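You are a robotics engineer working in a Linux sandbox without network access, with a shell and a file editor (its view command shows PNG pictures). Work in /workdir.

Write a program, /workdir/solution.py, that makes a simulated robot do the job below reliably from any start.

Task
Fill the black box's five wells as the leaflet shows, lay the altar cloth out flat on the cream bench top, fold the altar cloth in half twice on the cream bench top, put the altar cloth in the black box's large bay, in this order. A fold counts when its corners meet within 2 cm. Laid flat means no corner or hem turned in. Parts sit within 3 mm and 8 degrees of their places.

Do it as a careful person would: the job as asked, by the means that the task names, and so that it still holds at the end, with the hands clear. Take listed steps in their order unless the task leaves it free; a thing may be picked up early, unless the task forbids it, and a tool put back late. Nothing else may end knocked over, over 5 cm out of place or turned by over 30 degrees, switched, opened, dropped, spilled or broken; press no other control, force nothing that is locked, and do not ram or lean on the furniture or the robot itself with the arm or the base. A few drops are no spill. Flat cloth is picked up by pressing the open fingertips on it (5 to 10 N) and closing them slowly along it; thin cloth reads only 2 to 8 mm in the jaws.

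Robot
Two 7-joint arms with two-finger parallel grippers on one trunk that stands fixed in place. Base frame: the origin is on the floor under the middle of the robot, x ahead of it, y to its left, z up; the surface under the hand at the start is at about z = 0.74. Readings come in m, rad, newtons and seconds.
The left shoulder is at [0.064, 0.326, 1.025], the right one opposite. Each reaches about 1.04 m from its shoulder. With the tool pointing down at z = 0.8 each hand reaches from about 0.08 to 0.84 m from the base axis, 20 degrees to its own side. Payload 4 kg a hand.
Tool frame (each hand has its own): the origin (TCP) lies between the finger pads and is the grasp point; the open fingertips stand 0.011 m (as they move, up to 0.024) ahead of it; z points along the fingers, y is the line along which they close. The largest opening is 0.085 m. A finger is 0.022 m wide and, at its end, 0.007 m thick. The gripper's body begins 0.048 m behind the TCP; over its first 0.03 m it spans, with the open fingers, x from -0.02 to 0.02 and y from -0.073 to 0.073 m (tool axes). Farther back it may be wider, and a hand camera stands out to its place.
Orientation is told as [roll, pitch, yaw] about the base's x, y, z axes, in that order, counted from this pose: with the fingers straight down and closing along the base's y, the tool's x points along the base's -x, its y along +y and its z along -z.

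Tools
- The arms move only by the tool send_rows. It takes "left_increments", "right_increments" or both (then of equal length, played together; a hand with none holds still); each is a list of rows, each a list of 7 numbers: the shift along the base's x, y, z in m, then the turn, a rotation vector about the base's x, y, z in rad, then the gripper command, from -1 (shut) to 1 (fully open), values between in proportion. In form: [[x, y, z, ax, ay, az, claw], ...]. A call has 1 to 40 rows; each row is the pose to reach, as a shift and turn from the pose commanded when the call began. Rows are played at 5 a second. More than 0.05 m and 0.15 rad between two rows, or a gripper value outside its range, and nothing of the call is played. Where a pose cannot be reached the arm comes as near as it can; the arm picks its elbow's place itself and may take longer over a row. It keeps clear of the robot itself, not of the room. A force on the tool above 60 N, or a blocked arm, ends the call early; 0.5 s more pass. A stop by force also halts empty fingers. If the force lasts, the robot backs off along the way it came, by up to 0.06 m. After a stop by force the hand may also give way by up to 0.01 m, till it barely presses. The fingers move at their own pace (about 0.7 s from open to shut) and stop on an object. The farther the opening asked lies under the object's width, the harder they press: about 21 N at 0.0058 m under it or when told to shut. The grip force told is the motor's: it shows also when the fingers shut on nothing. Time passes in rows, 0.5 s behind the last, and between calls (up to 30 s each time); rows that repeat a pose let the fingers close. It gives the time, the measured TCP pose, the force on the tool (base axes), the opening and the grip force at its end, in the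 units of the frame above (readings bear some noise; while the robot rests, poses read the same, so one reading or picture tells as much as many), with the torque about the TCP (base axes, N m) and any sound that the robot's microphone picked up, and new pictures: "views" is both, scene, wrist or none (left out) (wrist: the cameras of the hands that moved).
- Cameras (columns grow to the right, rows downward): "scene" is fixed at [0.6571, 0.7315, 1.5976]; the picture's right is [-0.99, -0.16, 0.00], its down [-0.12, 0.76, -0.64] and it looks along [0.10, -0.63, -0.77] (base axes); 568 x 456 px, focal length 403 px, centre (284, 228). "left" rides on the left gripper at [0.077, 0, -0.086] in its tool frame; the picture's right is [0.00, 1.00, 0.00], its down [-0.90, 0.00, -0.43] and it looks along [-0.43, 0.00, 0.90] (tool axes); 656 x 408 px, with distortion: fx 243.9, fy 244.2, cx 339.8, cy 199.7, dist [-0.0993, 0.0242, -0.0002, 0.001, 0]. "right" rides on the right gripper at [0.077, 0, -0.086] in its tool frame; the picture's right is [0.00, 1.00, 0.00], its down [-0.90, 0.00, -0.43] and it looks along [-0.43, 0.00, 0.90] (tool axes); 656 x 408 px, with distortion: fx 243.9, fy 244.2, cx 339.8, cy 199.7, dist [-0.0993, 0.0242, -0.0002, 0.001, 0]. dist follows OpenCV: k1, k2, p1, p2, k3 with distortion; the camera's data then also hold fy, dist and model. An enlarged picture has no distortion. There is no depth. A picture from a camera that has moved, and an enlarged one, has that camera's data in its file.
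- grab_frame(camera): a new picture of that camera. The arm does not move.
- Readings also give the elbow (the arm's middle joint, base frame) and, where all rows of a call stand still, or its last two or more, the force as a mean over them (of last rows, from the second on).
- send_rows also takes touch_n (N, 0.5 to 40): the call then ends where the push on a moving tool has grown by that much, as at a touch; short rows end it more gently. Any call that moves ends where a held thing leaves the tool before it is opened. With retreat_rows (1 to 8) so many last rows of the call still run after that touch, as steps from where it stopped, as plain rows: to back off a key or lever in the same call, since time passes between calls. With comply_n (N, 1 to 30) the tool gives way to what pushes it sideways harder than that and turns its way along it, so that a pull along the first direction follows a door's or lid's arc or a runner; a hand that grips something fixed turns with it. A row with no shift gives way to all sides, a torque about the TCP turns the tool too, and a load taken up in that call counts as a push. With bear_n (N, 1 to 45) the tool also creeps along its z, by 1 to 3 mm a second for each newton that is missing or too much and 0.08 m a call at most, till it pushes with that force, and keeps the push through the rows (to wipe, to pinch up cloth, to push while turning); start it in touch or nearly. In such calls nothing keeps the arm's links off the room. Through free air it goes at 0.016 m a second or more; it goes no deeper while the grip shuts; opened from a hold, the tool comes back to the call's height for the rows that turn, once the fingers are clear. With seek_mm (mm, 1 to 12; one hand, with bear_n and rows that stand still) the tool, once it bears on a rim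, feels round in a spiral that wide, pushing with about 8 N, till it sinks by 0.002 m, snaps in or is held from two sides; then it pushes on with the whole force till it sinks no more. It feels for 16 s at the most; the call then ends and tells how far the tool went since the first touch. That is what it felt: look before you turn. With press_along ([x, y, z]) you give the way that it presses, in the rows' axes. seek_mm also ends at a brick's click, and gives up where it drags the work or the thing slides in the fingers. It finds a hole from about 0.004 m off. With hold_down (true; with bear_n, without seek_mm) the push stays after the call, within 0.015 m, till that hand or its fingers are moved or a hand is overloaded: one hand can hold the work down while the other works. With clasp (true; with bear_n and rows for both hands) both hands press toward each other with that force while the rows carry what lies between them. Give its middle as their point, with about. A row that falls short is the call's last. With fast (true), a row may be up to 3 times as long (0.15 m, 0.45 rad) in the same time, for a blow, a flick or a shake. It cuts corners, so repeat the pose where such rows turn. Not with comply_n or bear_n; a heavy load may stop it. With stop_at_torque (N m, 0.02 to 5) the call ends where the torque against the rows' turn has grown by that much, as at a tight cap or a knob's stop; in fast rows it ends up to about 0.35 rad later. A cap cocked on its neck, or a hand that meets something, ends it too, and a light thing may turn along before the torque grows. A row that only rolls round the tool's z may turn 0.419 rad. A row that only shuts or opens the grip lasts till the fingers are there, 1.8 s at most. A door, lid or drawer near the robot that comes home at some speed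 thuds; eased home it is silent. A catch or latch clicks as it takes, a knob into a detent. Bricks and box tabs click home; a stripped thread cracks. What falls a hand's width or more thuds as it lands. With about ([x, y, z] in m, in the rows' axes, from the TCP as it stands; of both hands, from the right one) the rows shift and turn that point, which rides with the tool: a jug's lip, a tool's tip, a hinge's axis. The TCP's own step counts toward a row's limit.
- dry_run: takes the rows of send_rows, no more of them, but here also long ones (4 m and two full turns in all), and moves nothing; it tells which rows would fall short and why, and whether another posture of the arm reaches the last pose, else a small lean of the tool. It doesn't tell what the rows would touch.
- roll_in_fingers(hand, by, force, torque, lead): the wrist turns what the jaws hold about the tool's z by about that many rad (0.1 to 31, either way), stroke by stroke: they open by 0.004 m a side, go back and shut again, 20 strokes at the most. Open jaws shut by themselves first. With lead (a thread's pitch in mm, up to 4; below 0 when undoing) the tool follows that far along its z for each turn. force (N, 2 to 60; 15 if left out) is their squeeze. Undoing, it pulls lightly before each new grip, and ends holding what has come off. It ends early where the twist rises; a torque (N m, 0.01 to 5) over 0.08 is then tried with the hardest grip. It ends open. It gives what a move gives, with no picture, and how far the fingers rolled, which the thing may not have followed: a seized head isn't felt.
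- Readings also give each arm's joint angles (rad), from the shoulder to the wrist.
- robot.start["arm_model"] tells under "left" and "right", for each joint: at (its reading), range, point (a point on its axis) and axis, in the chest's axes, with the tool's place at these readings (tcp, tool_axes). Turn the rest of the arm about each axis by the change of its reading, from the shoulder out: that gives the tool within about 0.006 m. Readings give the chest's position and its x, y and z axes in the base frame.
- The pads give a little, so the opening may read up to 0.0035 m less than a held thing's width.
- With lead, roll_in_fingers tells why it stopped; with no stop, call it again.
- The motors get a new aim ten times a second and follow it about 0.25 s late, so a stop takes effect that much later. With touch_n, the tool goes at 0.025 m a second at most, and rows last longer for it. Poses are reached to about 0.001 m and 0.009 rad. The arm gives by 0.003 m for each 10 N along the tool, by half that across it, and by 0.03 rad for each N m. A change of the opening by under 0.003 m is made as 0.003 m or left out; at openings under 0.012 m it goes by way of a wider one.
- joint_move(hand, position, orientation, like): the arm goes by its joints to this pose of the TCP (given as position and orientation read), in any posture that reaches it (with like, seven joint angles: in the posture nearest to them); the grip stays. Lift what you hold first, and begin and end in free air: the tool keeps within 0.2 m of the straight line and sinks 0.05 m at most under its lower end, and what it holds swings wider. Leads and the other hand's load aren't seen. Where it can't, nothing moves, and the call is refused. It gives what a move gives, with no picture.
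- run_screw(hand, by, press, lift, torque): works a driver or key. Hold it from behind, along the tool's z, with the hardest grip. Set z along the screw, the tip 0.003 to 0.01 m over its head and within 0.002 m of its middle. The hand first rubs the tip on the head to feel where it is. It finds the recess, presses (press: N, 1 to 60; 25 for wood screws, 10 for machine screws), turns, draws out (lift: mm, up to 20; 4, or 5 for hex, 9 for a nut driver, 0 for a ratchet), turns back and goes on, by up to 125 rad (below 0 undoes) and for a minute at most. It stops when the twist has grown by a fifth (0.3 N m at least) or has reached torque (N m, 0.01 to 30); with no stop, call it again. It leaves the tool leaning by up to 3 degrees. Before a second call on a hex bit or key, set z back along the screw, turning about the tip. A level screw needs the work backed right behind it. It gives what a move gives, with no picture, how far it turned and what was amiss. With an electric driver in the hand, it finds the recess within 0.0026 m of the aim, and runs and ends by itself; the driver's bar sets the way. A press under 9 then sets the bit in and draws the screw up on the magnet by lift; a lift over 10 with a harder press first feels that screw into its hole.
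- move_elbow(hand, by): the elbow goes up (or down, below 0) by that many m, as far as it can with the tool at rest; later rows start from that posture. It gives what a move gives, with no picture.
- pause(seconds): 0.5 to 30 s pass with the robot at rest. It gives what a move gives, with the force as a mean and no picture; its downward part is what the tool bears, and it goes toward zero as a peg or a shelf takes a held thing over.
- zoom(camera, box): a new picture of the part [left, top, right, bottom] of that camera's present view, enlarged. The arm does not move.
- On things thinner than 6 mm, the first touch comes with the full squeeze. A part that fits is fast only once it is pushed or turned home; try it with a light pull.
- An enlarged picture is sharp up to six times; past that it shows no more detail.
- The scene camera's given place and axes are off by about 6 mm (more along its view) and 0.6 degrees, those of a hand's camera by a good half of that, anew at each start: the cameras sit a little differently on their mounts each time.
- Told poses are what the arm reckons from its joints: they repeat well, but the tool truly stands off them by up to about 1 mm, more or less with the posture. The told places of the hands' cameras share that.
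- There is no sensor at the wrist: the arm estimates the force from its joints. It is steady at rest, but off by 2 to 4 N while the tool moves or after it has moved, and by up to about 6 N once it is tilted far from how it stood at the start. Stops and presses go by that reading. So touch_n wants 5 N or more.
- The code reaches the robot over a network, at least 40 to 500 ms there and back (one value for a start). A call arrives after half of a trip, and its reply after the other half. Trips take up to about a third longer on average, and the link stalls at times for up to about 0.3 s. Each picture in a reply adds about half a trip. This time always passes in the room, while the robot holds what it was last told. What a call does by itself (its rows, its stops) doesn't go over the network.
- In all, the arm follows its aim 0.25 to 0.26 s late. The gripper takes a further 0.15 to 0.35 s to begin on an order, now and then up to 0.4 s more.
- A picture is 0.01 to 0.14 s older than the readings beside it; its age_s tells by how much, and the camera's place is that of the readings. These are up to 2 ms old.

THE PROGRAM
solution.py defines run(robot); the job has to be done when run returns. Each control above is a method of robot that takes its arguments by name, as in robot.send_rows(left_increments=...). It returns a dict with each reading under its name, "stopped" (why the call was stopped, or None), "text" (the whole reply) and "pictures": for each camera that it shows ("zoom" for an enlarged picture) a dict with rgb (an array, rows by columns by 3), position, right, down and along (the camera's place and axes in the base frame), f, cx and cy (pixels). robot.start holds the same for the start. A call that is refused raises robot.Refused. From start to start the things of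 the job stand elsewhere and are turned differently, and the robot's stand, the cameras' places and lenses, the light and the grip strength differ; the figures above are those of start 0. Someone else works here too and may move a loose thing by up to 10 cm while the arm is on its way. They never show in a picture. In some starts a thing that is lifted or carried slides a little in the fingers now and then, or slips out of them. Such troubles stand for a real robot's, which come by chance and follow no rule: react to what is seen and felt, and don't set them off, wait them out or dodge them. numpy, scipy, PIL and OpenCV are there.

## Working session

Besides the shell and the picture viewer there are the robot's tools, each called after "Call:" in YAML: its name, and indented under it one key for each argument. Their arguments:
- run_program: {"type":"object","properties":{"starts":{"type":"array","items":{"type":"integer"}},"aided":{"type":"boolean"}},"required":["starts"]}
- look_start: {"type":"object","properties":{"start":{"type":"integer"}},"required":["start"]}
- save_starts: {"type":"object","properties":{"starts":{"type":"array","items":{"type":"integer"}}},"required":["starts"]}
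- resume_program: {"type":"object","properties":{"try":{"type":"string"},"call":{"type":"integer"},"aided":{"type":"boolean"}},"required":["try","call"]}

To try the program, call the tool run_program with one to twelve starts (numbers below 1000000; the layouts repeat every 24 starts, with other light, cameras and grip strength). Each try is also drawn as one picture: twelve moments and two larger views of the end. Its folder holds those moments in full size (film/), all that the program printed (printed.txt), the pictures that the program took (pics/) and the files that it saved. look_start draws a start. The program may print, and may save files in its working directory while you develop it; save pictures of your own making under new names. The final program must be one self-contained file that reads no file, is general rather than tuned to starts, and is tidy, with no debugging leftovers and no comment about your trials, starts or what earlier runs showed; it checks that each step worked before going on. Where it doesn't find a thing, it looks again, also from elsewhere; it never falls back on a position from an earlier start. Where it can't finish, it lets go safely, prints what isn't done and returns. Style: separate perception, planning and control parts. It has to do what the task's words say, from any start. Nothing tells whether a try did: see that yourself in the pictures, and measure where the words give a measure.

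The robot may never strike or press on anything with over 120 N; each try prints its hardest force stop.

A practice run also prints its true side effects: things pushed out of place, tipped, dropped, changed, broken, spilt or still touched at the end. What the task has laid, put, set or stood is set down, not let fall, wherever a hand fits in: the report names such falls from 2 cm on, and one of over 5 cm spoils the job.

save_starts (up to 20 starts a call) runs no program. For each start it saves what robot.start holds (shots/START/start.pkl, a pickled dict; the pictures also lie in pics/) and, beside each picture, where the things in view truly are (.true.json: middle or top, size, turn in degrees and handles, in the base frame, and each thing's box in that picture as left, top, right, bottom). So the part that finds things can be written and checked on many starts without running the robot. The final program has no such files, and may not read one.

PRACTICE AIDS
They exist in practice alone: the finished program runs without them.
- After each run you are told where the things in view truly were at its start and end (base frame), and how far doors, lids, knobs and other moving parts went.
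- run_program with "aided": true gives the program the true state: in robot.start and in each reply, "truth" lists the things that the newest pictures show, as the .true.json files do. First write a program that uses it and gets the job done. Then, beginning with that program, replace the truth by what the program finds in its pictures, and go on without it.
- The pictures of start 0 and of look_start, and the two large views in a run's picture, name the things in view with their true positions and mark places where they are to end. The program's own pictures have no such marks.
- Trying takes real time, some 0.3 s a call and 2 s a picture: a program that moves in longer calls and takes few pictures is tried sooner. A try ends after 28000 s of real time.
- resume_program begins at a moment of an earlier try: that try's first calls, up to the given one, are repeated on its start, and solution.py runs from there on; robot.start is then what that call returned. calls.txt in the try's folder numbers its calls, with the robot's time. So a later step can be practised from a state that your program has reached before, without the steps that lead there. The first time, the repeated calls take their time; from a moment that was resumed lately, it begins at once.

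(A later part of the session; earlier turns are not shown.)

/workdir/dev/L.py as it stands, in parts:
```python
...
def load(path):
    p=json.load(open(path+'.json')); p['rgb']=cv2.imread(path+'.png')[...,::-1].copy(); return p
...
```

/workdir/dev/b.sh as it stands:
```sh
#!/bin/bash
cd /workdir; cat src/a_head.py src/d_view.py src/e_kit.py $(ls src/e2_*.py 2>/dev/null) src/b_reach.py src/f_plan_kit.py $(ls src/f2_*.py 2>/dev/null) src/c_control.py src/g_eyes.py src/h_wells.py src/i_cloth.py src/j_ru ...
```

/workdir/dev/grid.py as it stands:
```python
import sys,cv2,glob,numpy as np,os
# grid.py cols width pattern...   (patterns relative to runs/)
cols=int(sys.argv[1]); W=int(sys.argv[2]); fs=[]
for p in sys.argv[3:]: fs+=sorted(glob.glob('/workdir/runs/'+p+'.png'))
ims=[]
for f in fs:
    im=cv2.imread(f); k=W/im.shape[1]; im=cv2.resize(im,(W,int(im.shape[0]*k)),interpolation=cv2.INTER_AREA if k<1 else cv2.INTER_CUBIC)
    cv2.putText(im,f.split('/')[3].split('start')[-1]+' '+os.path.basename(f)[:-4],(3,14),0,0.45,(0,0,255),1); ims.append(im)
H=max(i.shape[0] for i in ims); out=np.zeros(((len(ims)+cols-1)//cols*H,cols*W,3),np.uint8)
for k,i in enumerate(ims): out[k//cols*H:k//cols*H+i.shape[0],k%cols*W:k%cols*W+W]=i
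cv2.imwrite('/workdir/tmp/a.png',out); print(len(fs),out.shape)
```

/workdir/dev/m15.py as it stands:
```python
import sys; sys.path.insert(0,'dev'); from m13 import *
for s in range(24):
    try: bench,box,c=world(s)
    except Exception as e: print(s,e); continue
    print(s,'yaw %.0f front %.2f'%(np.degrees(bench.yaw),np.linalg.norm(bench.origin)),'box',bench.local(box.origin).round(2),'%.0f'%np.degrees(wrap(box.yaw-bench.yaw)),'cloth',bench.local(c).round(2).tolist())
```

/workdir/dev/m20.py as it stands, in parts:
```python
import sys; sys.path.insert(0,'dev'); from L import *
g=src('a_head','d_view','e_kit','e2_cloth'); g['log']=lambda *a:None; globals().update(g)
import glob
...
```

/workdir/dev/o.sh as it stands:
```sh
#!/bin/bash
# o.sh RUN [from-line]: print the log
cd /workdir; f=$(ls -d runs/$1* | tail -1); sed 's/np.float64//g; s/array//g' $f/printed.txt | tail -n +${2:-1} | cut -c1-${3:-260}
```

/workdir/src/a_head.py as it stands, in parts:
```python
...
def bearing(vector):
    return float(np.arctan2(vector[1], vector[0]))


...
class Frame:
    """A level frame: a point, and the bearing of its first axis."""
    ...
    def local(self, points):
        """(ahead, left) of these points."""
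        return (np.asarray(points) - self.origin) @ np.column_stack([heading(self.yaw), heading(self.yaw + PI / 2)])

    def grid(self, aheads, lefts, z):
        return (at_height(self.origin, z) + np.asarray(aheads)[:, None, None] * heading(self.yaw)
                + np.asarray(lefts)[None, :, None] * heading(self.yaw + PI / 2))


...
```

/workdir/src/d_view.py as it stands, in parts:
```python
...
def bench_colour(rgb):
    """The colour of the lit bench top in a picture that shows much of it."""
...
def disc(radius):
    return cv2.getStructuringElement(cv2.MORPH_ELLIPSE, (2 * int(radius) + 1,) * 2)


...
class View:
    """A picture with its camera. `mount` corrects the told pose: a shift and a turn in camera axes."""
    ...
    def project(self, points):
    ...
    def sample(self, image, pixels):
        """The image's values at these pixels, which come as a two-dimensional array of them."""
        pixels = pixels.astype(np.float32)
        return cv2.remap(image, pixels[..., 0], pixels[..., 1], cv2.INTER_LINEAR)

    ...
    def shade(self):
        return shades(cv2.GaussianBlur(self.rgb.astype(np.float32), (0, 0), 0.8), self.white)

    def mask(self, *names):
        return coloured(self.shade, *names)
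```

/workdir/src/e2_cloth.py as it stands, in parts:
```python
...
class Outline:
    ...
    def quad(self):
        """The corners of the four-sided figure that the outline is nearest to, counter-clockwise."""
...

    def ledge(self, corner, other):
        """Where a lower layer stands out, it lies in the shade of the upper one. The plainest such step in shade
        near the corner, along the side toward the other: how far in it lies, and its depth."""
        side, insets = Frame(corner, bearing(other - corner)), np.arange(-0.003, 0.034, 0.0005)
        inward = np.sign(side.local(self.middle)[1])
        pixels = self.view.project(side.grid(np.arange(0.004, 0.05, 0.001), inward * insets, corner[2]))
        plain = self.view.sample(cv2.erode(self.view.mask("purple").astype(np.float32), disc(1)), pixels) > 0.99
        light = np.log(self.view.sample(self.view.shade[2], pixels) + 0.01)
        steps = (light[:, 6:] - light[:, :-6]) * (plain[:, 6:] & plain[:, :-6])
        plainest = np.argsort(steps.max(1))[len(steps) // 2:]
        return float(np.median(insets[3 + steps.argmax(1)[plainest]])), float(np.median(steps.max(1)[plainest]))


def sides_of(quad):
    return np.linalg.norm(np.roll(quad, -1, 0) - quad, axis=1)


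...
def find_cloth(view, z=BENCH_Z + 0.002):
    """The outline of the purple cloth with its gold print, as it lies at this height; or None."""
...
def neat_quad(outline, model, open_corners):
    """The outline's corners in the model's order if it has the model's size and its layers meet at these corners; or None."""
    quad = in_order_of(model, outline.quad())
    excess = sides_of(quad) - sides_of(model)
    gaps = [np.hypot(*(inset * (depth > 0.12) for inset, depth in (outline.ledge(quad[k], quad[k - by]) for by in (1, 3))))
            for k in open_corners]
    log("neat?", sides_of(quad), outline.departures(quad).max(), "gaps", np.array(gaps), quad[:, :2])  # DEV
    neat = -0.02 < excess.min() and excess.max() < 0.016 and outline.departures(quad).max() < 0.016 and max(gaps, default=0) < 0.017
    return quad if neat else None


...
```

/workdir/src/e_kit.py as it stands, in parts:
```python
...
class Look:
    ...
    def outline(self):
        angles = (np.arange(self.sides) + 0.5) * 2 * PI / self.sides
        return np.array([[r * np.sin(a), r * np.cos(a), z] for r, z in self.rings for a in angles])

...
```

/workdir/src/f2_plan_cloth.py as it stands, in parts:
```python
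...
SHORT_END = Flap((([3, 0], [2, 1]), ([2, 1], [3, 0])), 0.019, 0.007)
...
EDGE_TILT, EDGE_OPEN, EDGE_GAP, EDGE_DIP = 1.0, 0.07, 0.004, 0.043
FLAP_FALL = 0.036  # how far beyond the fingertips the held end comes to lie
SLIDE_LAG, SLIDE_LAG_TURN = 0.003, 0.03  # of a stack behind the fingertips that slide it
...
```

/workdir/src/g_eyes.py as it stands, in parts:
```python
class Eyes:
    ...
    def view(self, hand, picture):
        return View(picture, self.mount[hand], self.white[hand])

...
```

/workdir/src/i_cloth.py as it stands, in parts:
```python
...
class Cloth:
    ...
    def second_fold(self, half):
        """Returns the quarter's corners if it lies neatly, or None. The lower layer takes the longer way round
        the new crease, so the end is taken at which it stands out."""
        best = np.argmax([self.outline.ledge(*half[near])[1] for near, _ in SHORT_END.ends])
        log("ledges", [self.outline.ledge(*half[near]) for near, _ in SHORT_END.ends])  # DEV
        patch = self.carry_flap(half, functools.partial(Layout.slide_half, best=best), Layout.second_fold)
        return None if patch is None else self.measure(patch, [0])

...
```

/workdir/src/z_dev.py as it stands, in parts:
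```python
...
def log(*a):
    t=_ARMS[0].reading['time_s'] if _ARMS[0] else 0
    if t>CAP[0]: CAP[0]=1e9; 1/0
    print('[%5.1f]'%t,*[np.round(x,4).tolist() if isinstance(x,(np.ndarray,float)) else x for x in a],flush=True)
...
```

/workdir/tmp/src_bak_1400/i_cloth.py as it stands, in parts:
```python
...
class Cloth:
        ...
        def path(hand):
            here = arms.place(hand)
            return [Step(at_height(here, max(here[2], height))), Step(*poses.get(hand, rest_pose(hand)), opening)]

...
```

```bash
cd /workdir; dev/o.sh 076_start6 1 200 | grep -v "inspect\|take \|grip\|noted" | head -75
```

```text
[ 26.8] calib 3 [0.0014, -0.001, 0.0042, -0.0014, 0.0027, 0.0001] 0.0002
[ 48.8] insert 0 -0.0 [-1.2, 1.6, -0.8] TRUE [0.796, -0.391, 0.781] tilt 0 yaw -126.0 z [0.752, 0.81]
[ 51.8] SEATED votive candle [0.7945, -0.3907, 0.752] TRUE [0.795, -0.391, 0.781] tilt 0 yaw -126.0 z [0.752, 0.81]
[ 69.6] insert 0 0.0165 [-1.6, 2.4, -0.8] TRUE [0.753, -0.391, 0.791] tilt 2 yaw -101.0 z [0.752, 0.831]
[ 78.9] gauged [-0.0234, 0.0001, 0.0637] TRUE [0.709, -0.302, 0.783] tilt 3 yaw -101.0 z [0.744, 0.823]
[ 87.0] insert 1 0.0009 [-0.6, 0.0, -1.5] TRUE [0.751, -0.392, 0.792] tilt 3 yaw -101.0 z [0.752, 0.831]
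[ 89.3] SEATED moon oil bottle [0.7481, -0.3921, 0.752] TRUE [0.749, -0.393, 0.791] tilt 0 yaw -101.0 z [0.752, 0.83]
[105.3] insert 0 0.0037 [-0.4, 1.6, 1.4] TRUE [0.709, -0.393, 0.783] tilt 0 yaw -101.0 z [0.752, 0.814]
[107.7] SEATED rose salt jar [0.7067, -0.3928, 0.752] TRUE [0.708, -0.393, 0.783] tilt 0 yaw -101.0 z [0.752, 0.814]
[124.2] insert 0 -0.0005 [0.3, 0.0, -0.9] TRUE [0.668, -0.394, 0.788] tilt 0 yaw -59.0 z [0.752, 0.824]
[126.6] SEATED jade point [0.6667, -0.3933, 0.752] TRUE [0.668, -0.394, 0.788] tilt 0 yaw -59.0 z [0.752, 0.824]
[140.1] insert 0 -0.0002 [-1.0, 2.5, -1.8] TRUE [0.629, -0.394, 0.784] tilt 0 yaw -87.0 z [0.752, 0.817]
[142.1] SEATED incense tube [0.6272, -0.3942, 0.752] TRUE [0.629, -0.394, 0.784] tilt 0 yaw -87.0 z [0.752, 0.817]
[144.8] check ['rose salt jar', 'votive candle', 'jade point', 'moon oil bottle', 'incense tube']
[147.3] edge Frame(origin=([ 0.49321228, -0.00519785,  0.        ]), yaw=(-0.010538385890928797)) Frame(origin=([ 0.48898156, -0.00157904,  0.        ]), yaw=(-0.0032292373499216544))
[150.2] survey open 0.33 top 0.812 (578 373 2) (596 226 1) (648 178 1) (799 330 1) 148 207 225 71 228 214
[150.2] flat? False 0.32 dep 0.065 (797 329 m0.8) (578 373 m0.4) (596 226 m0.9) (647 179 m1.0) (799 253 m0.7)
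[150.2] wipe {'right': ([0.667, 0.199], [0.652, 0.012])}
[159.9] wiped open 0.7 top 0.787 (593 394 1) (510 234 1) (646 -7 1) (849 221 1) 180 404 309 277 339 305
[163.2] survey open 0.71 top 0.785 (593 394 1) (510 231 1) (642 -9 1) (851 222 1) 183 406 310 274 341 312
[163.2] flat? False 0.68 dep 0.109 (849 222 m0.9) (593 392 m1.0) (511 233 m0.9) (641 -8 m0.9)
[163.2] wipe {'left': ([0.539, 0.235], [0.528, 0.064]), 'right': ([0.648, 0.019], [0.816, 0.064])}
[173.3] wiped open 0.92 top 0.758 (549 354 1) (516 42 1) (835 44 1) (860 304 1) 314 422 315 319 432 261
[177.3] survey open 0.94 top 0.76 (549 353 1) (523 38 1) (831 31 1) (860 305 1) 316 428 315 308 430 276
[177.3] flat? False 0.93 dep 0.010 (858 303 m0.9) (549 351 m1.0) (522 40 m0.7) (828 31 m0.6)
[177.3] wipe {'left': ([0.542, 0.059], [0.528, 0.034]), 'right': ([0.812, 0.054], [0.816, 0.034])}
[187.4] wiped open 0.98 top 0.758 (521 325 1) (513 12 1) (833 26 1) (835 308 1) 313 432 314 320 437 282
[191.5] survey open 0.98 top 0.757 (521 325 1) (518 10 1) (831 20 1) (835 308 1) 315 435 314 313 435 288
[191.5] flat? False 0.96 dep 0.006 (833 307 m0.8) (522 324 m1.0) (517 13 m0.7) (828 20 m0.5)
[191.5] wipe {'right': ([0.809, 0.04], [0.816, 0.019]), 'left': ([0.541, 0.303], [0.529, 0.307])}
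[201.5] wiped open 0.99 top 0.747 (510 327 1) (523 9 1) (838 7 1) (828 318 1) 318 458 318 315 434 311
[204.8] survey open 0.99 top 0.747 (514 321 1) (523 9 1) (835 6 1) (829 318 1) 312 450 315 312 435 312
[204.8] flat? True 0.97 dep 0.004 (828 316 m0.9) (515 321 m1.0) (522 10 m0.8) (832 6 m0.9)
[204.8] fold 1 {'right': ([0.6794, 0.0319], 1.59, (0.35)), 'left': ([0.675, 0.2925], -1.55, (0.35))} Frame(origin=([0.52517512, 0.05830439, 0.74      ]), yaw=(-0.0032292373499216544))
[210.0] lies on 350 [0.0019, 0.0027, 0.0032]
[223.6] eased [0.0032, 0.0024]
[226.0] hang open 0.07 top 0.927 (705 219 29) (715 -95 32) (725 -99 31) (723 211 29) 314 319 20 11 306 310
[229.0] laid open 0.49 top 0.764 (660 223 4) (661 -94 5) (662 -99 8) (664 215 4) 317 322 9 6 309 314
[231.4] released open 0.52 top 0.756 (660 223 3) (661 -94 5) (662 -98 8) (665 214 3) 317 321 10 5 308 312
[235.4] survey open 0.52 top 0.756 (660 223 3) (661 -94 5) (662 -98 8) (665 214 3) 317 321 10 5 308 312
[235.4] neat? [0.3125, 0.1593, 0.3214, 0.1536] 0.0055 gaps [0.0, 0.006] [[0.5119, 0.2186], [0.5041, -0.0939], [0.6632, -0.1006], [0.6656, 0.2209]]
[235.4] ledges [(0.006000000000000001, 0.12148749828338623), (0.003, 0.08085513114929199)]
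[235.4] carry second_fold None [[0.0222, 0.2202], [0.0154, -0.0922], [0.1745, -0.0984], [0.1759, 0.223]]
[247.7] slid left [0.0017, -0.0003, -0.007] [1.8, 1.4, 6.1]
[248.7] slid open 0.51 top 0.751 (464 134 -8) (776 139 6) (780 141 8) (470 139 0) 312 316 11 5 306 310
[252.8] survey open 0.51 top 0.751 (464 134 -8) (776 139 6) (780 141 8) (470 139 0) 312 316 11 5 306 310
[252.8] fit [0.6213, 0.0611, 0.015] [0.0006, 0.0014, 0.0021]
[252.8] carry second_fold left [[-0.0229, -0.016], [0.2897, -0.0141], [0.2914, 0.1451], [-0.0299, 0.1375]]
[264.9] flap left 0.0027 [3.8, 1.6, 2.4] [0.897, 1.084, -0.255, 2.267, 2.114, 1.297, -1.628]
[264.9]  open 0.52 top 0.757 (460 133 5) (776 139 6) (780 140 8) (466 137 4) 316 320 7 5 310 314
[267.9] lifted True 0.0027 [0.14, 0.803, -0.719, 1.4, 0.833, 0.983, 0.49]
[267.9]  open 0.31 top 0.891 (571 109 137) (776 139 6) (780 140 8) (583 125 136) 245 248 20 5 233 235
[270.4] laid True 0.0027 [1.8, 2.1, -0.5] [0.197, 1.187, -0.649, 0.892, 0.834, 1.051, 0.75]
[270.4]  open 0.27 top 0.779 (749 134 39) (776 139 6) (780 140 8) (754 139 28) 43 44 13 5 31 33
[278.5] left open 0.27 top 0.76 (771 140 7) (777 140 4) (780 141 6) (769 142 6) 7 9 3 4 8 11
[282.4] survey open 0.27 top 0.76 (771 140 7) (777 140 4) (780 141 6) (769 142 6) 7 9 3 4 8 11
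[282.4] neat? [0.1604, 0.1616, 0.1554, 0.1555] 0.0031 gaps [0.0081] [[0.7792, 0.1406], [0.6188, 0.1428], [0.6231, -0.0187], [0.7785, -0.0149]]
[286.1] carry stow None [[0.2898, 0.1431], [0.1294, 0.1448], [0.1341, -0.0167], [0.2895, -0.0124]]
[300.5] slid left [0.0017, -0.0008, -0.0048] [2.8, 0.0, 6.2]
[302.1] slid open 0.27 top 0.757 (455 56 -3) (454 61 -13) (451 62 -13) (455 53 -5) 11 12 4 3 11 13
[306.1] survey open 0.27 top 0.757 (455 56 -3) (454 61 -13) (451 62 -13) (455 53 -5) 11 12 4 3 11 13
[306.1] fit [0.5574, 0.0625, 0.0367] [0.0012, 0.0026, 0.0042]
[306.1] carry stow right [[-0.0432, 0.0622], [0.0717, -0.0498], [0.1798, 0.0704], [0.0644, 0.1745]]
[316.5] flap right 0.0051 [1.2, 0.7, 2.6] [1.229, 1.047, 0.014, 1.953, 1.866, 0.96, -1.417]
[316.5]  open 0.27 top 0.768 (456 57 28) (454 62 25) (450 63 28) (456 54 27) 6 8 3 5 8 11
[321.9] lifted True 0.0043 [-0.319, 0.911, -0.929, 0.965, 0.501, 1.136, 2.014]
[321.9]  open 0.1 top 1.011 (749 -224 267) (744 -224 267) (743 -224 271) (751 -228 267) 5 7 4 4 8 10
[321.9] box seen Frame(origin=([ 0.70683689, -0.26245312,  0.745     ]), yaw=(-1.554742327470806))
[326.2] laid True 0.0049 [0.9, 1.4, 1.7] [-0.478, 1.005, -0.761, 1.47, 0.639, 0.702, 1.981]
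[326.2]  open 0.24 top 0.803 (668 -309 58) (663 -309 58) (662 -308 63) (670 -313 58) 5 8 4 5 8 11
[334.8] left open 0.26 top 0.763 (644 -335 11) (637 -343 9) (633 -341 10) (645 -339 10) 11 13 4 5 9 12
[337.7] survey open 0.26 top 0.763 (644 -335 11) (637 -343 9) (633 -341 10) (645 -339 10) 11 13 4 5 9 12
[337.7] neat? [0.1612, 0.1641, 0.1612, 0.1641] 0.0069 gaps [0.0138] [[0.6304, -0.3451], [0.7915, -0.3384], [0.7846, -0.1744], [0.6235, -0.1811]]
[337.7] check ['rose salt jar', 'votive candle', 'jade point', 'moon oil bottle', 'incense tube']
The job is done.
```

```bash
cd /workdir; dev/o.sh 076_start14 1 200 | grep -v "inspect\|take \|grip\|noted" | head -90
```

```text
[ 28.0] calib 3 [0.0012, -0.007, -0.0011, 0.0017, -0.0012, -0.0046] 0.0002
[ 46.8] insert 0 0.0156 [0.6, 0.0, -0.3] TRUE [0.833, -0.337, 0.796] tilt 0 yaw -102.0 z [0.767, 0.826]
[ 56.1] gauged [-0.0156, -0.0001, 0.0477] TRUE [0.766, -0.235, 0.773] tilt 0 yaw -102.0 z [0.744, 0.802]
[ 64.5] insert 1 0.0013 [-1.1, 0.6, 0.9] TRUE [0.835, -0.336, 0.781] tilt 0 yaw -102.0 z [0.752, 0.81]
[ 66.7] SEATED votive candle [0.8338, -0.3361, 0.752] TRUE [0.835, -0.336, 0.781] tilt 0 yaw -102.0 z [0.752, 0.81]
[ 84.8] insert 0 -0.0003 [-0.7, -0.6, 0.9] TRUE [0.793, -0.33, 0.791] tilt 0 yaw -82.0 z [0.752, 0.83]
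[ 87.0] SEATED moon oil bottle [0.793, -0.3296, 0.752] TRUE [0.793, -0.33, 0.791] tilt 0 yaw -83.0 z [0.752, 0.83]
[102.7] insert 0 -0.0 [-1.1, -0.4, 1.0] TRUE [0.753, -0.323, 0.783] tilt 0 yaw -111.0 z [0.752, 0.814]
[104.9] SEATED rose salt jar [0.7526, -0.323, 0.752] TRUE [0.753, -0.323, 0.783] tilt 0 yaw -111.0 z [0.752, 0.814]
[119.6] insert 0 0.0001 [-1.0, -1.3, 1.8] TRUE [0.713, -0.318, 0.788] tilt 0 yaw -68.0 z [0.752, 0.824]
[121.8] SEATED jade point [0.7127, -0.3174, 0.752] TRUE [0.713, -0.318, 0.788] tilt 0 yaw -68.0 z [0.752, 0.824]
[137.4] insert 0 -0.0001 [-0.8, -0.2, 1.6] TRUE [0.674, -0.313, 0.784] tilt 0 yaw -73.0 z [0.752, 0.817]
[140.3] SEATED incense tube [0.6739, -0.3123, 0.752] TRUE [0.674, -0.313, 0.784] tilt 0 yaw -73.0 z [0.752, 0.817]
[142.4] check ['votive candle', 'moon oil bottle', 'incense tube', 'rose salt jar', 'jade point']
[145.2] edge Frame(origin=([0.53767978, 0.00558622, 0.        ]), yaw=(0.010389119283491706)) Frame(origin=([5.39660527e-01, 1.87375480e-05, 0.00000000e+00]), yaw=(3.47209903368872e-05))
[148.2] survey open 0.33 top 0.812 (628 423 2) (646 276 1) (698 228 1) (849 380 1) 148 207 225 71 228 214
[148.2] flat? False 0.33 dep 0.068 (809 403 m0.6) (630 387 m0.1) (646 277 m1.0) (699 229 m1.0) (851 306 m0.7) (848 380 m0.7)
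[148.2] wipe {'left': ([0.718, 0.25], [0.703, 0.067])}
[158.5] wiped open 0.7 top 0.788 (637 442 1) (561 285 1) (702 41 1) (898 272 1) 174 406 311 282 337 303
[163.2] survey open 0.7 top 0.788 (637 442 1) (561 285 1) (701 42 1) (898 272 1) 174 405 311 280 337 303
[163.2] flat? False 0.67 dep 0.094 (637 441 m1.0) (562 286 m0.9) (701 44 m1.0) (897 272 m0.9)
[163.2] wipe {'left': ([0.59, 0.287], [0.579, 0.036]), 'right': ([0.704, 0.072], [0.867, 0.036])}
[173.3] wiped open 0.99 top 0.752 (557 328 1) (569 12 1) (888 27 1) (872 322 1) 316 447 315 319 433 295
[177.3] survey open 0.99 top 0.752 (556 323 1) (578 10 1) (886 23 1) (871 323 1) 314 446 315 308 429 300
[177.3] flat? False 0.96 dep 0.008 (557 321 m1.0) (579 12 m0.7) (884 25 m0.8) (870 322 m0.9)
[177.3] wipe {'left': ([0.596, 0.034], [0.579, 0.021]), 'right': ([0.864, 0.045], [0.867, 0.021])}
[186.7] wiped open 1.0 top 0.745 (560 312 1) (568 0 1) (887 2 1) (871 314 1) 312 451 311 319 436 312
[190.6] survey open 1.0 top 0.747 (560 310 1) (571 -1 1) (885 1 1) (871 314 1) 311 448 311 314 435 313
[190.6] flat? True 0.98 dep 0.006 (870 314 m0.9) (561 309 m1.0) (571 1 m0.7) (885 4 m1.0)
[190.6] fold 1 {'right': ([0.7308, 0.0273], 1.61, (0.5)), 'left': ([0.7215, 0.2856], -1.53, (0.35))} Frame(origin=([0.57565532, 0.15001999, 0.74      ]), yaw=(3.47209903368872e-05))
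[195.3] lies on 427 [0.0007, 0.0027, 0.005]
[209.0] eased [0.0025, 0.0021]
[211.8] hang open 0.12 top 0.933 (773 319 44) (767 5 30) (773 -9 32) (808 302 43) 314 328 39 15 300 313
[215.1] laid open 0.49 top 0.772 (708 316 2) (713 1 4) (713 -8 6) (714 308 2) 315 324 10 9 307 316
[217.3] released open 0.51 top 0.756 (708 316 2) (713 1 4) (712 -8 6) (714 308 2) 315 324 10 9 307 316
[221.2] survey open 0.51 top 0.756 (708 316 2) (713 1 4) (712 -8 6) (714 308 2) 315 324 10 9 307 316
[221.2] neat? [0.3165, 0.1579, 0.3183, 0.1556] 0.005 gaps [0.0, 0.0] [[0.5586, 0.3125], [0.5566, -0.004], [0.7145, -0.0045], [0.7142, 0.3138]]
[221.2] ledges [(0.0055000000000000005, 0.06646856665611267), (0.0024999999999999996, 0.07307745516300201)]
[221.2] carry second_fold None [[0.019, 0.3124], [0.0169, -0.004], [0.1748, -0.0045], [0.1746, 0.3138]]
[234.3] slid left [0.0017, -0.0006, -0.007] [2.2, -1.0, 6.6]
[235.3] slid open 0.51 top 0.753 (834 47 2) (521 47 -5) (514 46 -7) (826 41 2) 313 320 10 7 305 312
[238.8] survey open 0.51 top 0.753 (834 47 2) (521 47 -5) (514 46 -7) (826 41 2) 313 320 10 7 305 312
[238.8] fit [0.6722, 0.121, -0.0089] [0.0004, 0.0013, 0.0046]
[238.8] carry second_fold left [[0.291, 0.1974], [-0.0255, 0.2014], [-0.0269, 0.0435], [0.2914, 0.0418]]
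[250.5] flap left 0.0025 [0.4, 1.9, 1.6] [0.853, 1.068, 0.049, 2.353, 2.442, 1.176, -1.822]
[250.5]  open 0.52 top 0.757 (834 47 2) (516 48 4) (508 47 6) (826 41 2) 318 326 10 8 310 318
[253.4] lifted True 0.0025 [0.824, 0.845, 0.867, 1.358, 2.456, -0.939, -1.45]
[253.4]  open 0.31 top 0.893 (834 47 1) (616 96 120) (640 54 145) (826 41 2) 253 242 10 54 247 235
[255.9] laid True 0.0025 [0.7, 1.1, 1.3] [0.55, 1.243, 0.812, 0.766, 2.36, -1.093, -1.573]
[255.9]  open 0.26 top 0.785 (835 46 2) (808 55 32) (813 49 45) (827 40 2) 41 48 10 15 39 46
[271.3] left open 0.26 top 0.77 (835 46 1) (824 43 5) (843 44 2) (827 40 1) 12 8 10 19 6 17
[275.4] survey open 0.26 top 0.77 (835 46 1) (824 43 5) (843 44 2) (827 40 1) 12 8 10 19 6 17
[275.4] neat? [0.1576, 0.1554, 0.1619, 0.1583] 0.0041 gaps [0.0133] [[0.8404, 0.0418], [0.8398, 0.1993], [0.6844, 0.2016], [0.6821, 0.0397]]
[278.0] carry stow None [[0.3008, 0.0417], [0.3001, 0.1993], [0.1448, 0.2016], [0.1425, 0.0397]]
[292.7] slid left [0.0012, -0.0004, -0.0052] [1.8, -0.2, 4.5]
[293.7] slid open 0.27 top 0.771 (507 121 -1) (512 131 5) (500 116 0) (509 130 0) 13 9 9 20 6 17
[298.0] survey open 0.27 top 0.771 (507 121 -1) (512 131 5) (500 116 0) (509 130 0) 13 9 9 20 6 17
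[298.0] fit [0.6132, 0.1233, -0.0454] [0.0019, 0.004, 0.0051]
[298.0] carry stow right [[-0.0378, 0.1271], [0.0703, 0.0125], [0.1853, 0.117], [0.0764, 0.2368]]
[308.1] flap right 0.0047 [2.0, -0.5, 5.9] [1.194, 1.11, 0.03, 1.6, 1.611, 0.909, -1.066]
[308.1]  open 0.26 top 0.773 (511 121 25) (511 133 29) (503 116 33) (511 131 26) 13 12 10 19 4 18
[313.4] lifted True 0.0044 [-0.028, 1.068, -0.836, 0.515, 0.581, 1.295, 1.89]
[313.4]  open 0.12 top 1.01 (819 -165 261) (813 -154 263) (820 -170 270) (813 -156 261) 13 10 11 19 3 18
[313.4] box seen Frame(origin=([ 0.77285589, -0.19390596,  0.745     ]), yaw=(-1.7028920442568154))
[317.6] laid True 0.0044 [0.3, 0.3, 2.7] [-0.264, 1.077, -0.733, 1.251, 0.695, 0.775, 1.714]
[317.6]  open 0.24 top 0.803 (727 -237 54) (721 -225 56) (729 -241 63) (721 -228 54) 14 10 11 19 4 18
[325.4] left open 0.26 top 0.769 (697 -265 5) (696 -249 10) (697 -269 6) (694 -257 6) 17 4 9 20 9 12
[328.6] survey open 0.26 top 0.769 (697 -265 5) (696 -249 10) (697 -269 6) (694 -257 6) 17 4 9 20 9 12
[328.6] neat? [0.1624, 0.1624, 0.1624, 0.1624] 0.0072 gaps [0.0188] [[0.6905, -0.2682], [0.853, -0.2709], [0.8557, -0.1085], [0.6933, -0.1058]]
[328.6] AGAIN after 3
[331.4] survey open 0.26 top 0.769 (697 -265 5) (696 -249 10) (697 -269 6) (694 -257 6) 17 4 9 20 9 12
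[331.4] flat? False 0.26 dep 0.006 
[350.3] eased [0.0021]
[354.1] hang open 0.15 top 1.194 (659 19 199) (689 -55 360) (689 -71 247) (725 -52 105) 180 106 135 114 258 148
[358.8] laid open 0.31 top 0.78 (647 168 5) (634 342 33) (689 159 25) (751 101 1) 177 47 124 191 270 88
[361.0] released open 0.32 top 0.78 (646 161 1) (631 317 1) (691 158 22) (751 101 1) 157 50 121 171 247 85
[364.5] survey open 0.32 top 0.78 (646 161 1) (631 317 1) (691 158 22) (751 101 1) 157 50 121 171 247 85
[364.5] flat? False 0.31 dep 0.165 (785 161 m0.8) (609 178 m0.8) (675 133 m0.4) (750 102 m0.8)
[378.3] eased [0.0032]
[385.9] hang open 0.14 top 1.2 (718 28 428) (691 -18 207) (685 -161 171) (650 -49 282) 227 321 179 148 91 162
[390.5] laid open 0.29 top 0.777 (731 399 1) (687 222 1) (644 89 4) (647 220 5) 182 322 198 140 40 131
[392.7] released open 0.31 top 0.78 (742 399 1) (687 222 1) (644 89 4) (647 220 5) 185 325 203 140 40 131
[396.2] survey open 0.31 top 0.78 (742 399 1) (687 222 1) (644 89 4) (647 220 5) 185 325 203 140 40 131
[396.2] flat? False 0.29 dep 0.068 (741 401 m1.0) (674 59 m1.0) (784 163 m0.4)
[396.2] wipe {'left': ([0.717, 0.386], [0.7, 0.484])}
[406.7] wiped open 0.32 top 0.783 (712 496 1) (703 308 2) (664 171 3) (660 306 7) 188 329 197 142 43 135
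[411.3] survey open 0.32 top 0.782 (714 503 6) (703 309 2) (664 172 3) (660 307 7) 194 335 203 142 43 135
[411.3] flat? False 0.31 dep 0.065 (715 507 m0.3) (692 146 m0.9) (800 251 m0.6)
[411.3] wipe {'left': ([0.692, 0.174], [0.701, 0.035])}
[421.8] wiped open 0.4 top 0.775 (769 385 4) (713 211 1) (673 32 3) (666 200 2) 183 366 212 183 48 168
```

```bash
cd /workdir; grep -n zoom runs/076_start14/calls.txt | tail -14 | tr '\n' ';'; ls runs/076_start14/pics | grep zoom.png | tr '\n' ' '; echo; ls runs/076_start6/pics | grep zoom.png | tr '\n' ' '
```

```text
99:99 163.5 s zoom;106:106 177.7 s zoom;113:113 191.0 s zoom;125:125 221.5 s zoom;133:133 239.1 s zoom;143:143 275.8 s zoom;153:153 298.4 s zoom;164:164 328.9 s zoom;167:167 331.7 s zoom;178:178 364.8 s zoom;189:189 396.6 s zoom;196:196 411.6 s zoom;203:203 426.7 s zoom;212:212 450.7 s zoom;015_zoom.png 045_zoom.png 061_zoom.png 077_zoom.png 093_zoom.png 114_zoom.png 123_zoom.png 131_zoom.png 139_zoom.png 154_zoom.png 163_zoom.png 175_zoom.png 186_zoom.png 199_zoom.png 202_zoom.png 215_zoom.png 227_zoom.png 235_zoom.png 243_zoom.png 253_zoom.png 
015_zoom.png 031_zoom.png 061_zoom.png 077_zoom.png 093_zoom.png 111_zoom.png 120_zoom.png 128_zoom.png 136_zoom.png 144_zoom.png 159_zoom.png 168_zoom.png 180_zoom.png 191_zoom.png 204_zoom.png 
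```

```bash
cd /workdir; python3 dev/grid.py 2 900 '076_start14/pics/154_zoom' '076_start6/pics/159_zoom' '076_start14/pics/163_zoom' '076_start6/pics/168_zoom' '076_start14/pics/175_zoom' '076_start6/pics/180_zoom'
```

```text
6 (1695, 1800, 3)
```

View /workdir/tmp/a.png

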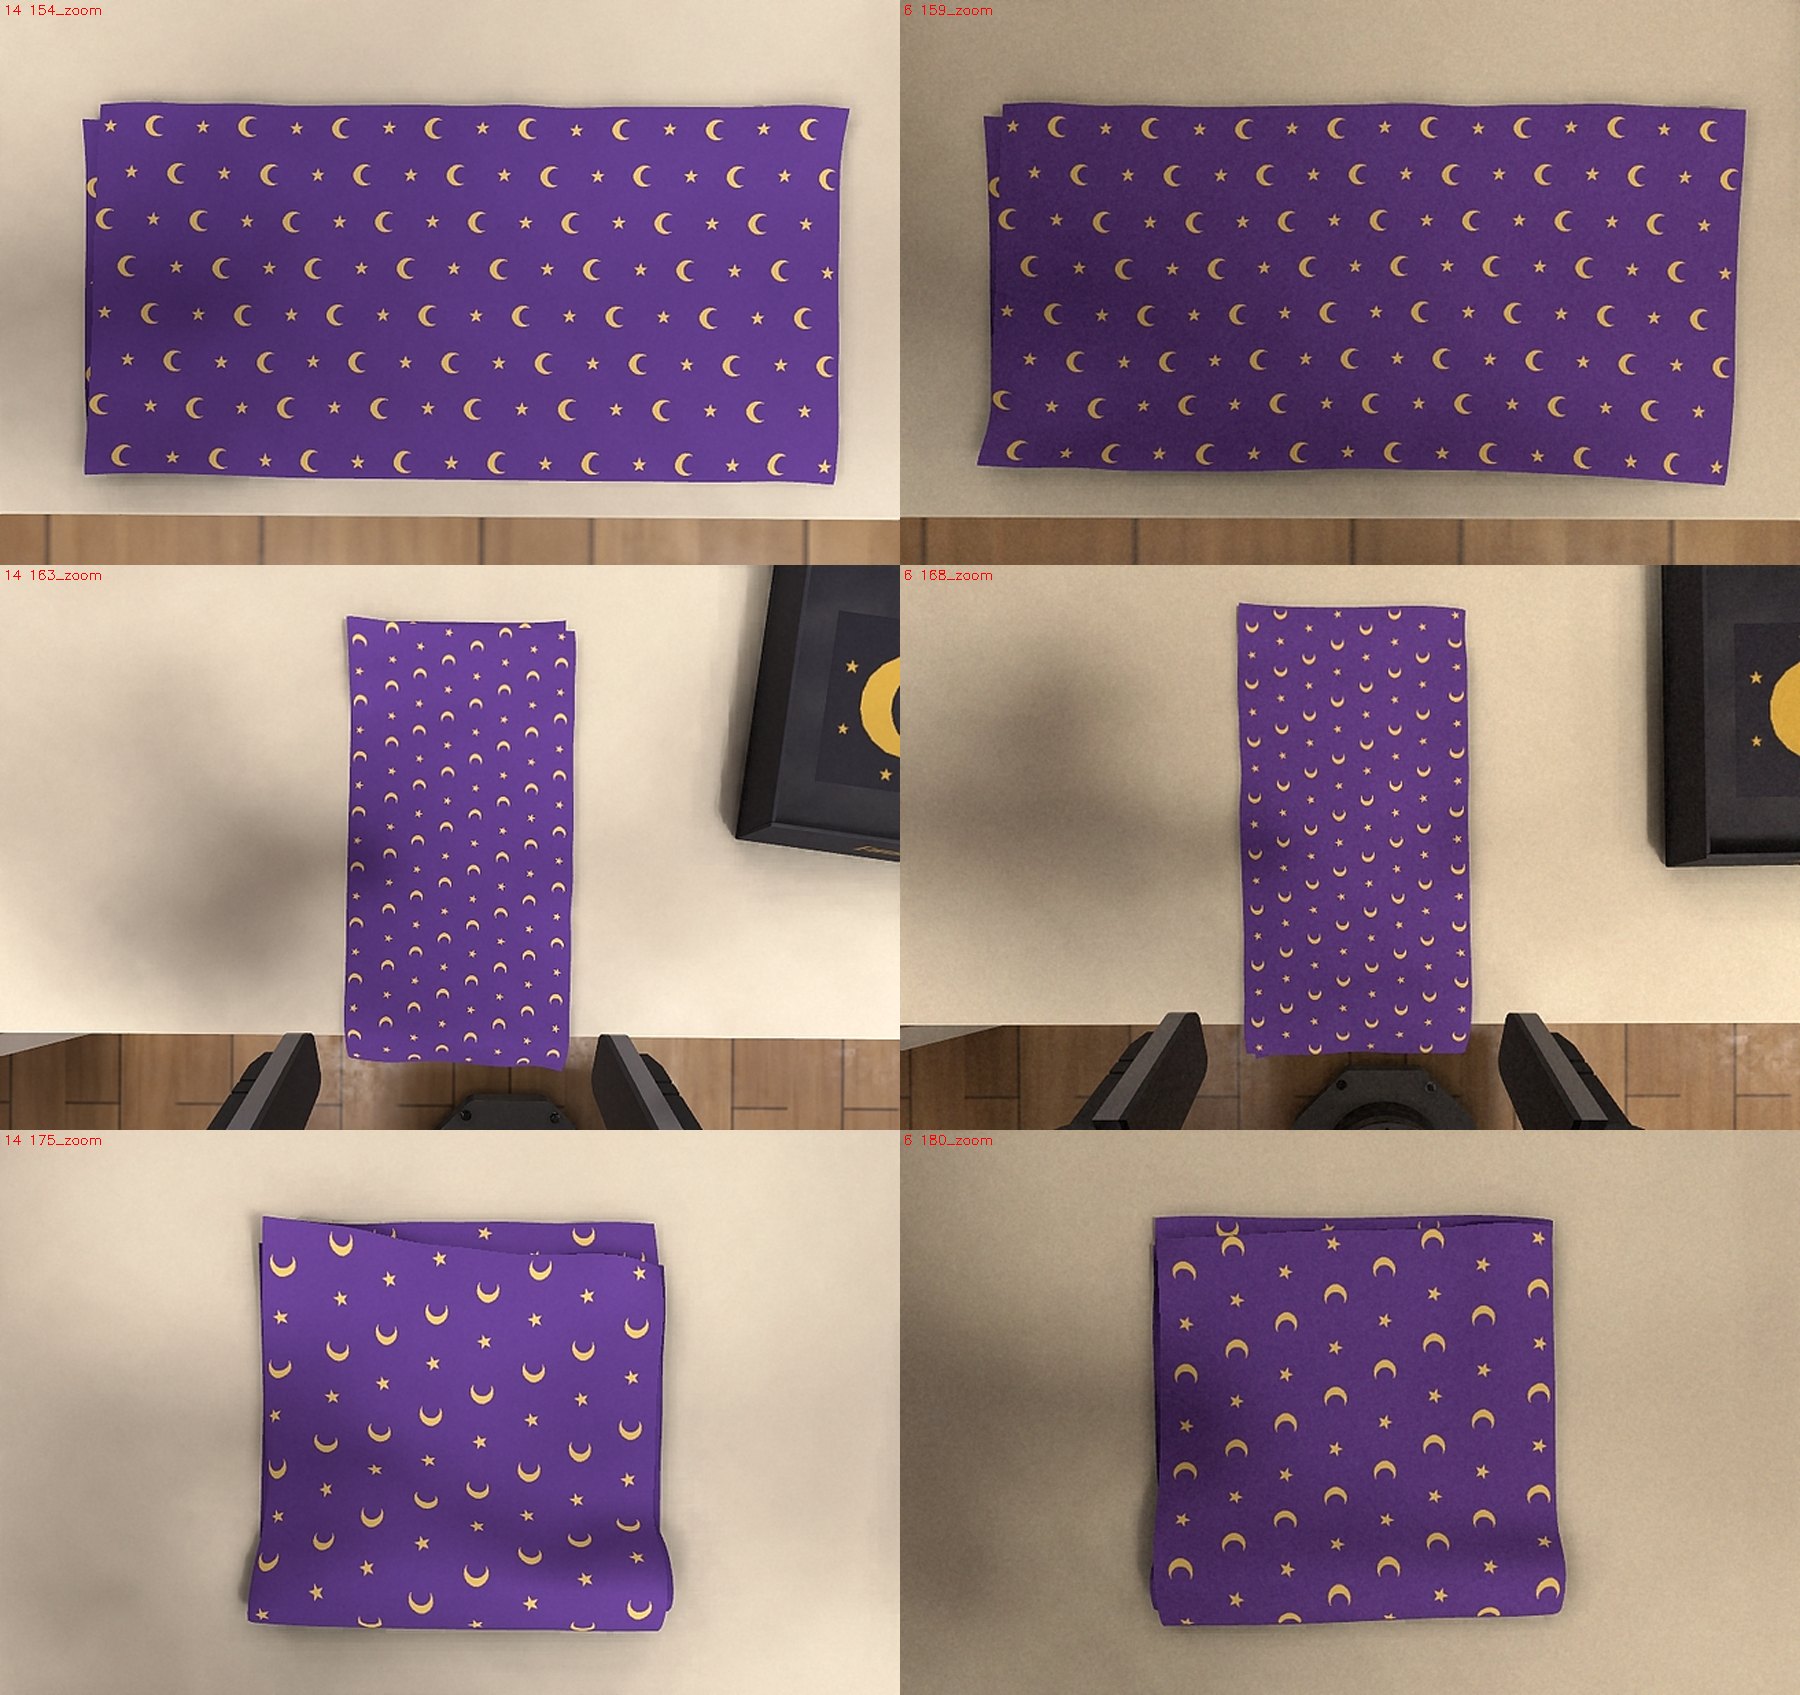

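```bash
cd /workdir; python3 - <<'E'
p='src/e2_cloth.py'; s=open(p).read()
old=s[s.index('    def ledge('):s.index('def sides_of')]
new='''    def ledge(self, corner, other, length=0.05):
        """Where a lower layer stands out, it lies in the shade of the upper one. The plainest such step in shade
        along this length of the side from the corner toward the other: how far in it lies, and its depth."""
        side, insets = Frame(corner, bearing(other - corner)), np.arange(-0.003, 0.034, 0.0005)
        inward = np.sign(side.local(self.middle)[1])
        pixels = self.view.project(side.grid(np.arange(0.004, length, 0.001), inward * insets, corner[2]))
        plain = self.view.sample(cv2.erode(self.view.mask("purple").astype(np.float32), disc(1)), pixels) > 0.99
        light = np.log(self.view.sample(self.view.shade[2], pixels) + 0.01)
        steps = cv2.blur((light[:, 6:] - light[:, :-6]) * (plain[:, 6:] & plain[:, :-6]), (1, 13))
        plainest = np.argsort(steps.max(1))[len(steps) // 2:]
        return float(np.median(insets[3 + steps.argmax(1)[plainest]])), float(np.median(steps.max(1)[plainest]))


'''
s=s.replace(old,new); open(p,'w').write(s)
E
cat > dev/m21.py <<'E'
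import sys; sys.path.insert(0,'dev'); from L import *
g=src('a_head','d_view','e_kit','e2_cloth'); g['log']=lambda *a:None; globals().update(g)
import glob
for f in sys.argv[1:]:
    f=glob.glob('runs/'+f.replace('/','*/pics/')+'_zoom.png')[0][:-4]
    p=load(f); v=View(p,np.zeros(6),bench_colour(p['rgb'])); o=find_cloth(v,0.746)
    q=o.quad(); q=np.roll(q,-np.argmax(q[:,1]-q[:,0]),0); S=sides_of(q)
    F=lambda a,b,L:'%4.1f %.3f'%tuple(np.array(o.ledge(q[a],q[b],L))*[1000,1])
    if S.max()>0.25: print(f,'half  left',F(3,0,0.14),' right',F(2,1,0.14),' corners',F(3,0,.05),F(3,2,.05),'|',F(2,1,.05),F(2,3,.05))
    else: print(f,'quarter',' | '.join(F(k,k-1,.05)+' '+F(k,k-3,.05) for k in (2,3)))
E
python3 dev/m21.py 049/164 072/171 073/258 076_start14/154 076_start6/159 072/195 073/278 063/193 065/186 076_start14/175 076_start6/180
```

```text
runs/049_start3/pics/164_zoom half  left  4.0 0.046  right  2.0 0.026  corners  2.0 0.050  2.5 0.030 |  2.0 0.026  2.5 0.046
runs/072_start3/pics/171_zoom half  left  2.5 0.097  right  1.5 0.030  corners  2.5 0.122  2.5 0.043 |  1.5 0.034  2.5 0.037
runs/073_start8/pics/258_zoom half  left  2.5 0.131  right  2.0 0.027  corners  2.5 0.191  2.5 0.039 |  2.0 0.030  2.5 0.027
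runs/076_start14/pics/154_zoom half  left  1.5 0.166  right  2.5 0.047  corners  5.0 0.040  3.0 0.027 |  2.5 0.036  3.0 0.034
runs/076_start6/pics/159_zoom half  left  3.5 0.138  right  3.0 0.038  corners  6.0 0.097  2.5 0.040 |  2.5 0.042  2.0 0.039
runs/072_start3/pics/195_zoom quarter  3.0 0.103  2.0 0.049 |  2.0 0.175  2.0 0.055
runs/073_start8/pics/278_zoom quarter  3.0 0.107 17.5 0.461 |  3.0 0.362  3.5 0.122
runs/063_start3/pics/193_zoom quarter  3.5 0.032 10.0 0.464 |  5.5 0.310  3.0 0.320
runs/065_start3/pics/186_zoom quarter  2.5 0.037  5.5 0.705 |  9.5 0.228  2.5 0.448
runs/076_start14/pics/175_zoom quarter  3.5 0.091 12.5 0.246 |  2.5 0.334  3.0 0.122
runs/076_start6/pics/180_zoom quarter  3.0 0.040  4.0 0.419 |  7.5 0.147  3.0 0.593
```

```bash
cd /workdir; python3 - <<'E'
p='src/e2_cloth.py'; s=open(p).read()
s=s.replace("inset * (depth > 0.12)","inset * (depth > 0.09)"); open(p,'w').write(s)
p='src/i_cloth.py'; s=open(p).read()
s=s.replace("best = np.argmax([self.outline.ledge(*half[near])[1] for near, _ in SHORT_END.ends])","best = np.argmax([self.outline.ledge(*half[near], 0.14)[1] for near, _ in SHORT_END.ends])")
s=s.replace('log("ledges", [self.outline.ledge(*half[near]) for near, _ in SHORT_END.ends])','log("ledges", np.array([self.outline.ledge(*half[near], 0.14) for near, _ in SHORT_END.ends]))')
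open(p,'w').write(s)
p='src/f2_plan_cloth.py'; s=open(p).read()
s=s.replace("FLAP_FALL = 0.036","FLAP_FALL = 0.033"); open(p,'w').write(s)
E
python3 dev/m15.py; ls shots/16/pics; python3 - <<'E'
import json,glob
for f in glob.glob('/workdir/shots/16/pics/*scene*.true.json'):
    j=json.load(open(f))
    for t in (j if isinstance(j,list) else j['things']): print({k:v for k,v in t.items() if k not in('box',)})
E
```

```text
0 yaw 0 front 0.49 box [ 0.27 -0.3 ] -80 cloth [[0.09, 0.47], [0.11, 0.32], [0.16, 0.28], [0.31, 0.43]]
1 yaw 0 front 0.54 box [ 0.24 -0.26] -93 cloth [[0.09, 0.42], [0.11, 0.28], [0.16, 0.23], [0.31, 0.38]]
2 yaw 0 front 0.54 box [ 0.22 -0.37] -94 cloth [[0.09, 0.32], [0.11, 0.18], [0.16, 0.13], [0.31, 0.28]]
3 yaw 0 front 0.54 box [ 0.23 -0.35] -93 cloth [[0.09, 0.42], [0.11, 0.28], [0.16, 0.23], [0.31, 0.38]]
4 yaw 0 front 0.54 box [ 0.22 -0.3 ] -93 cloth [[0.09, 0.42], [0.11, 0.28], [0.16, 0.23], [0.31, 0.38]]
5 yaw 0 front 0.54 box [ 0.23 -0.35] -102 cloth [[0.09, 0.42], [0.11, 0.28], [0.16, 0.23], [0.31, 0.38]]
6 yaw 0 front 0.49 box [ 0.22 -0.26] -88 cloth [[0.09, 0.37], [0.11, 0.23], [0.16, 0.18], [0.31, 0.33]]
7 yaw 0 front 0.54 box [ 0.22 -0.34] -92 cloth [[0.09, 0.42], [0.11, 0.28], [0.16, 0.23], [0.31, 0.38]]
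8 yaw 0 front 0.49 box [ 0.25 -0.3 ] -110 cloth [[0.09, 0.47], [0.11, 0.32], [0.16, 0.28], [0.31, 0.43]]
9 yaw 0 front 0.49 box [ 0.21 -0.34] -89 cloth [[0.09, 0.37], [0.11, 0.22], [0.16, 0.18], [0.31, 0.33]]
10 yaw 0 front 0.54 box [ 0.21 -0.31] -88 cloth [[0.09, 0.42], [0.11, 0.28], [0.16, 0.23], [0.31, 0.38]]
11 yaw 0 front 0.49 box [ 0.27 -0.29] -83 cloth [[0.09, 0.37], [0.11, 0.22], [0.16, 0.18], [0.31, 0.33]]
12 yaw 0 front 0.49 box [ 0.22 -0.28] -96 cloth [[0.09, 0.37], [0.11, 0.22], [0.16, 0.18], [0.31, 0.33]]
13 yaw 0 front 0.49 box [ 0.26 -0.36] -93 cloth [[0.09, 0.37], [0.11, 0.22], [0.16, 0.18], [0.31, 0.33]]
14 yaw 0 front 0.54 box [ 0.23 -0.2 ] -98 cloth [[0.09, 0.42], [0.11, 0.28], [0.16, 0.23], [0.31, 0.38]]
15 yaw 0 front 0.49 box [ 0.24 -0.35] -105 cloth [[0.09, 0.37], [0.11, 0.22], [0.16, 0.18], [0.31, 0.33]]
16 yaw -45 front 0.54 box [ 0.23 -0.2 ] -71 cloth [[0.09, 0.42], [0.11, 0.28], [0.16, 0.23], [0.31, 0.38]]
17 yaw 0 front 0.54 box [ 0.21 -0.3 ] -90 cloth [[0.09, 0.42], [0.11, 0.28], [0.16, 0.23], [0.31, 0.38]]
18 yaw 0 front 0.49 box [ 0.21 -0.33] -89 cloth [[0.09, 0.37], [0.11, 0.22], [0.16, 0.18], [0.31, 0.33]]
19 yaw 0 front 0.49 box [ 0.21 -0.36] -84 cloth [[0.09, 0.37], [0.11, 0.23], [0.16, 0.18], [0.31, 0.33]]
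20 yaw 0 front 0.54 box [ 0.23 -0.27] -91 cloth [[0.09, 0.42], [0.11, 0.28], [0.16, 0.23], [0.31, 0.38]]
21 yaw 0 front 0.54 box [ 0.23 -0.26] -92 cloth [[0.09, 0.42], [0.11, 0.28], [0.16, 0.23], [0.31, 0.38]]
22 yaw 0 front 0.54 box [ 0.21 -0.22] -92 cloth [[0.09, 0.52], [0.11, 0.38], [0.16, 0.33], [0.31, 0.48]]
23 yaw 0 front 0.54 box [ 0.21 -0.27] -95 cloth [[0.09, 0.42], [0.11, 0.28], [0.16, 0.23], [0.31, 0.38]]
000_left.json
000_left.png
000_left.true.json
000_right.json
000_right.png
000_right.true.json
000_scene.json
000_scene.png
000_scene.true.json
{'name': 'altar kit box', 'centre': [0.387, -0.71, 0.757], 'size': [0.266, 0.214, 0.034], 'yaw': -116.0, 'tilt': 0, 'foot_top_z': [0.74, 0.774]}
{'name': 'votive candle', 'centre': [0.175, -0.656, 0.769], 'size': [0.032, 0.032, 0.058], 'yaw': -153.0, 'tilt': 0, 'foot_top_z': [0.74, 0.798]}
{'name': 'moon oil bottle', 'centre': [0.322, -0.527, 0.779], 'size': [0.026, 0.026, 0.078], 'yaw': -107.0, 'tilt': 0, 'foot_top_z': [0.74, 0.818]}
{'name': 'rose salt jar', 'centre': [0.191, -0.828, 0.771], 'size': [0.03, 0.03, 0.062], 'yaw': -146.0, 'tilt': 0, 'foot_top_z': [0.74, 0.802]}
{'name': 'jade point', 'centre': [0.23, -0.593, 0.776], 'size': [0.024, 0.028, 0.072], 'yaw': -116.0, 'tilt': 0, 'foot_top_z': [0.74, 0.812]}
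{'name': 'incense tube', 'centre': [0.154, -0.755, 0.772], 'size': [0.026, 0.026, 0.065], 'yaw': -102.0, 'tilt': 0, 'foot_top_z': [0.74, 0.805]}
{'name': 'altar cloth', 'centre': [0.761, -0.267, 0.761], 'corners': [[0.652, -0.262, 0.741], [0.777, -0.39, 0.741], [0.869, -0.331, 0.741], [0.743, -0.145, 0.742]], 'top_z': 0.812, 'own_corners': [[0.743, -0.145, 0.742], [0.652, -0.262, 0.741], [0.655, -0.333, 0.741], [0.869, -0.331, 0.741]], 'lies_open': 0.33}
{'name': 'cream bench top', 'top': [0.672, -0.601, 0.74], 'size': [0.7, 1.38], 'yaw': 135.0}
{'name': "black box's large bay", 'top': [0.399, -0.687, 0.744], 'size': [0.204, 0.204], 'yaw': 154.0}
```

Call:
look_start:
  start: 16

```text
time_s: 0.0
left_position: [0.3741, -0.0436, 1.0222]
left_orientation: [0.002, 0.0, 0.0]
left_contact_force: [0.0, 0.0, 0.0]
left_moment: [0.0, 0.0, 0.0]
left_opening: 0.0852
left_finger_force: 0.0
left_joint angles: [0.908, 0.447, 0.059, 1.356, -0.026, 1.34, 2.293]
left_elbow: [0.176, 0.1898, 1.4039]
right_position: [0.0646, -0.8024, 1.0312]
right_orientation: [0.0, 0.0, 0.0]
right_contact_force: [0.0, 0.0, 0.0]
right_moment: [0.0, 0.0, 0.0]
right_opening: 0.0852
right_finger_force: 0.0
right_joint angles: [-1.407, 0.407, 0.241, 1.398, -0.096, 1.347, -1.492]
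right_elbow: [0.0819, -0.496, 1.4111]
chest position: [-0.0001, 0.0002, 1.0247]
chest axes: [[1.0, 0.0, 0.0], [0.0, 1.0, 0.0], [0.0, 0.0, 1.0]]
pictures: runs/077_start16/pics/000_scene.png, runs/077_start16/pics/000_right.png, runs/077_start16/pics/000_left.png
```

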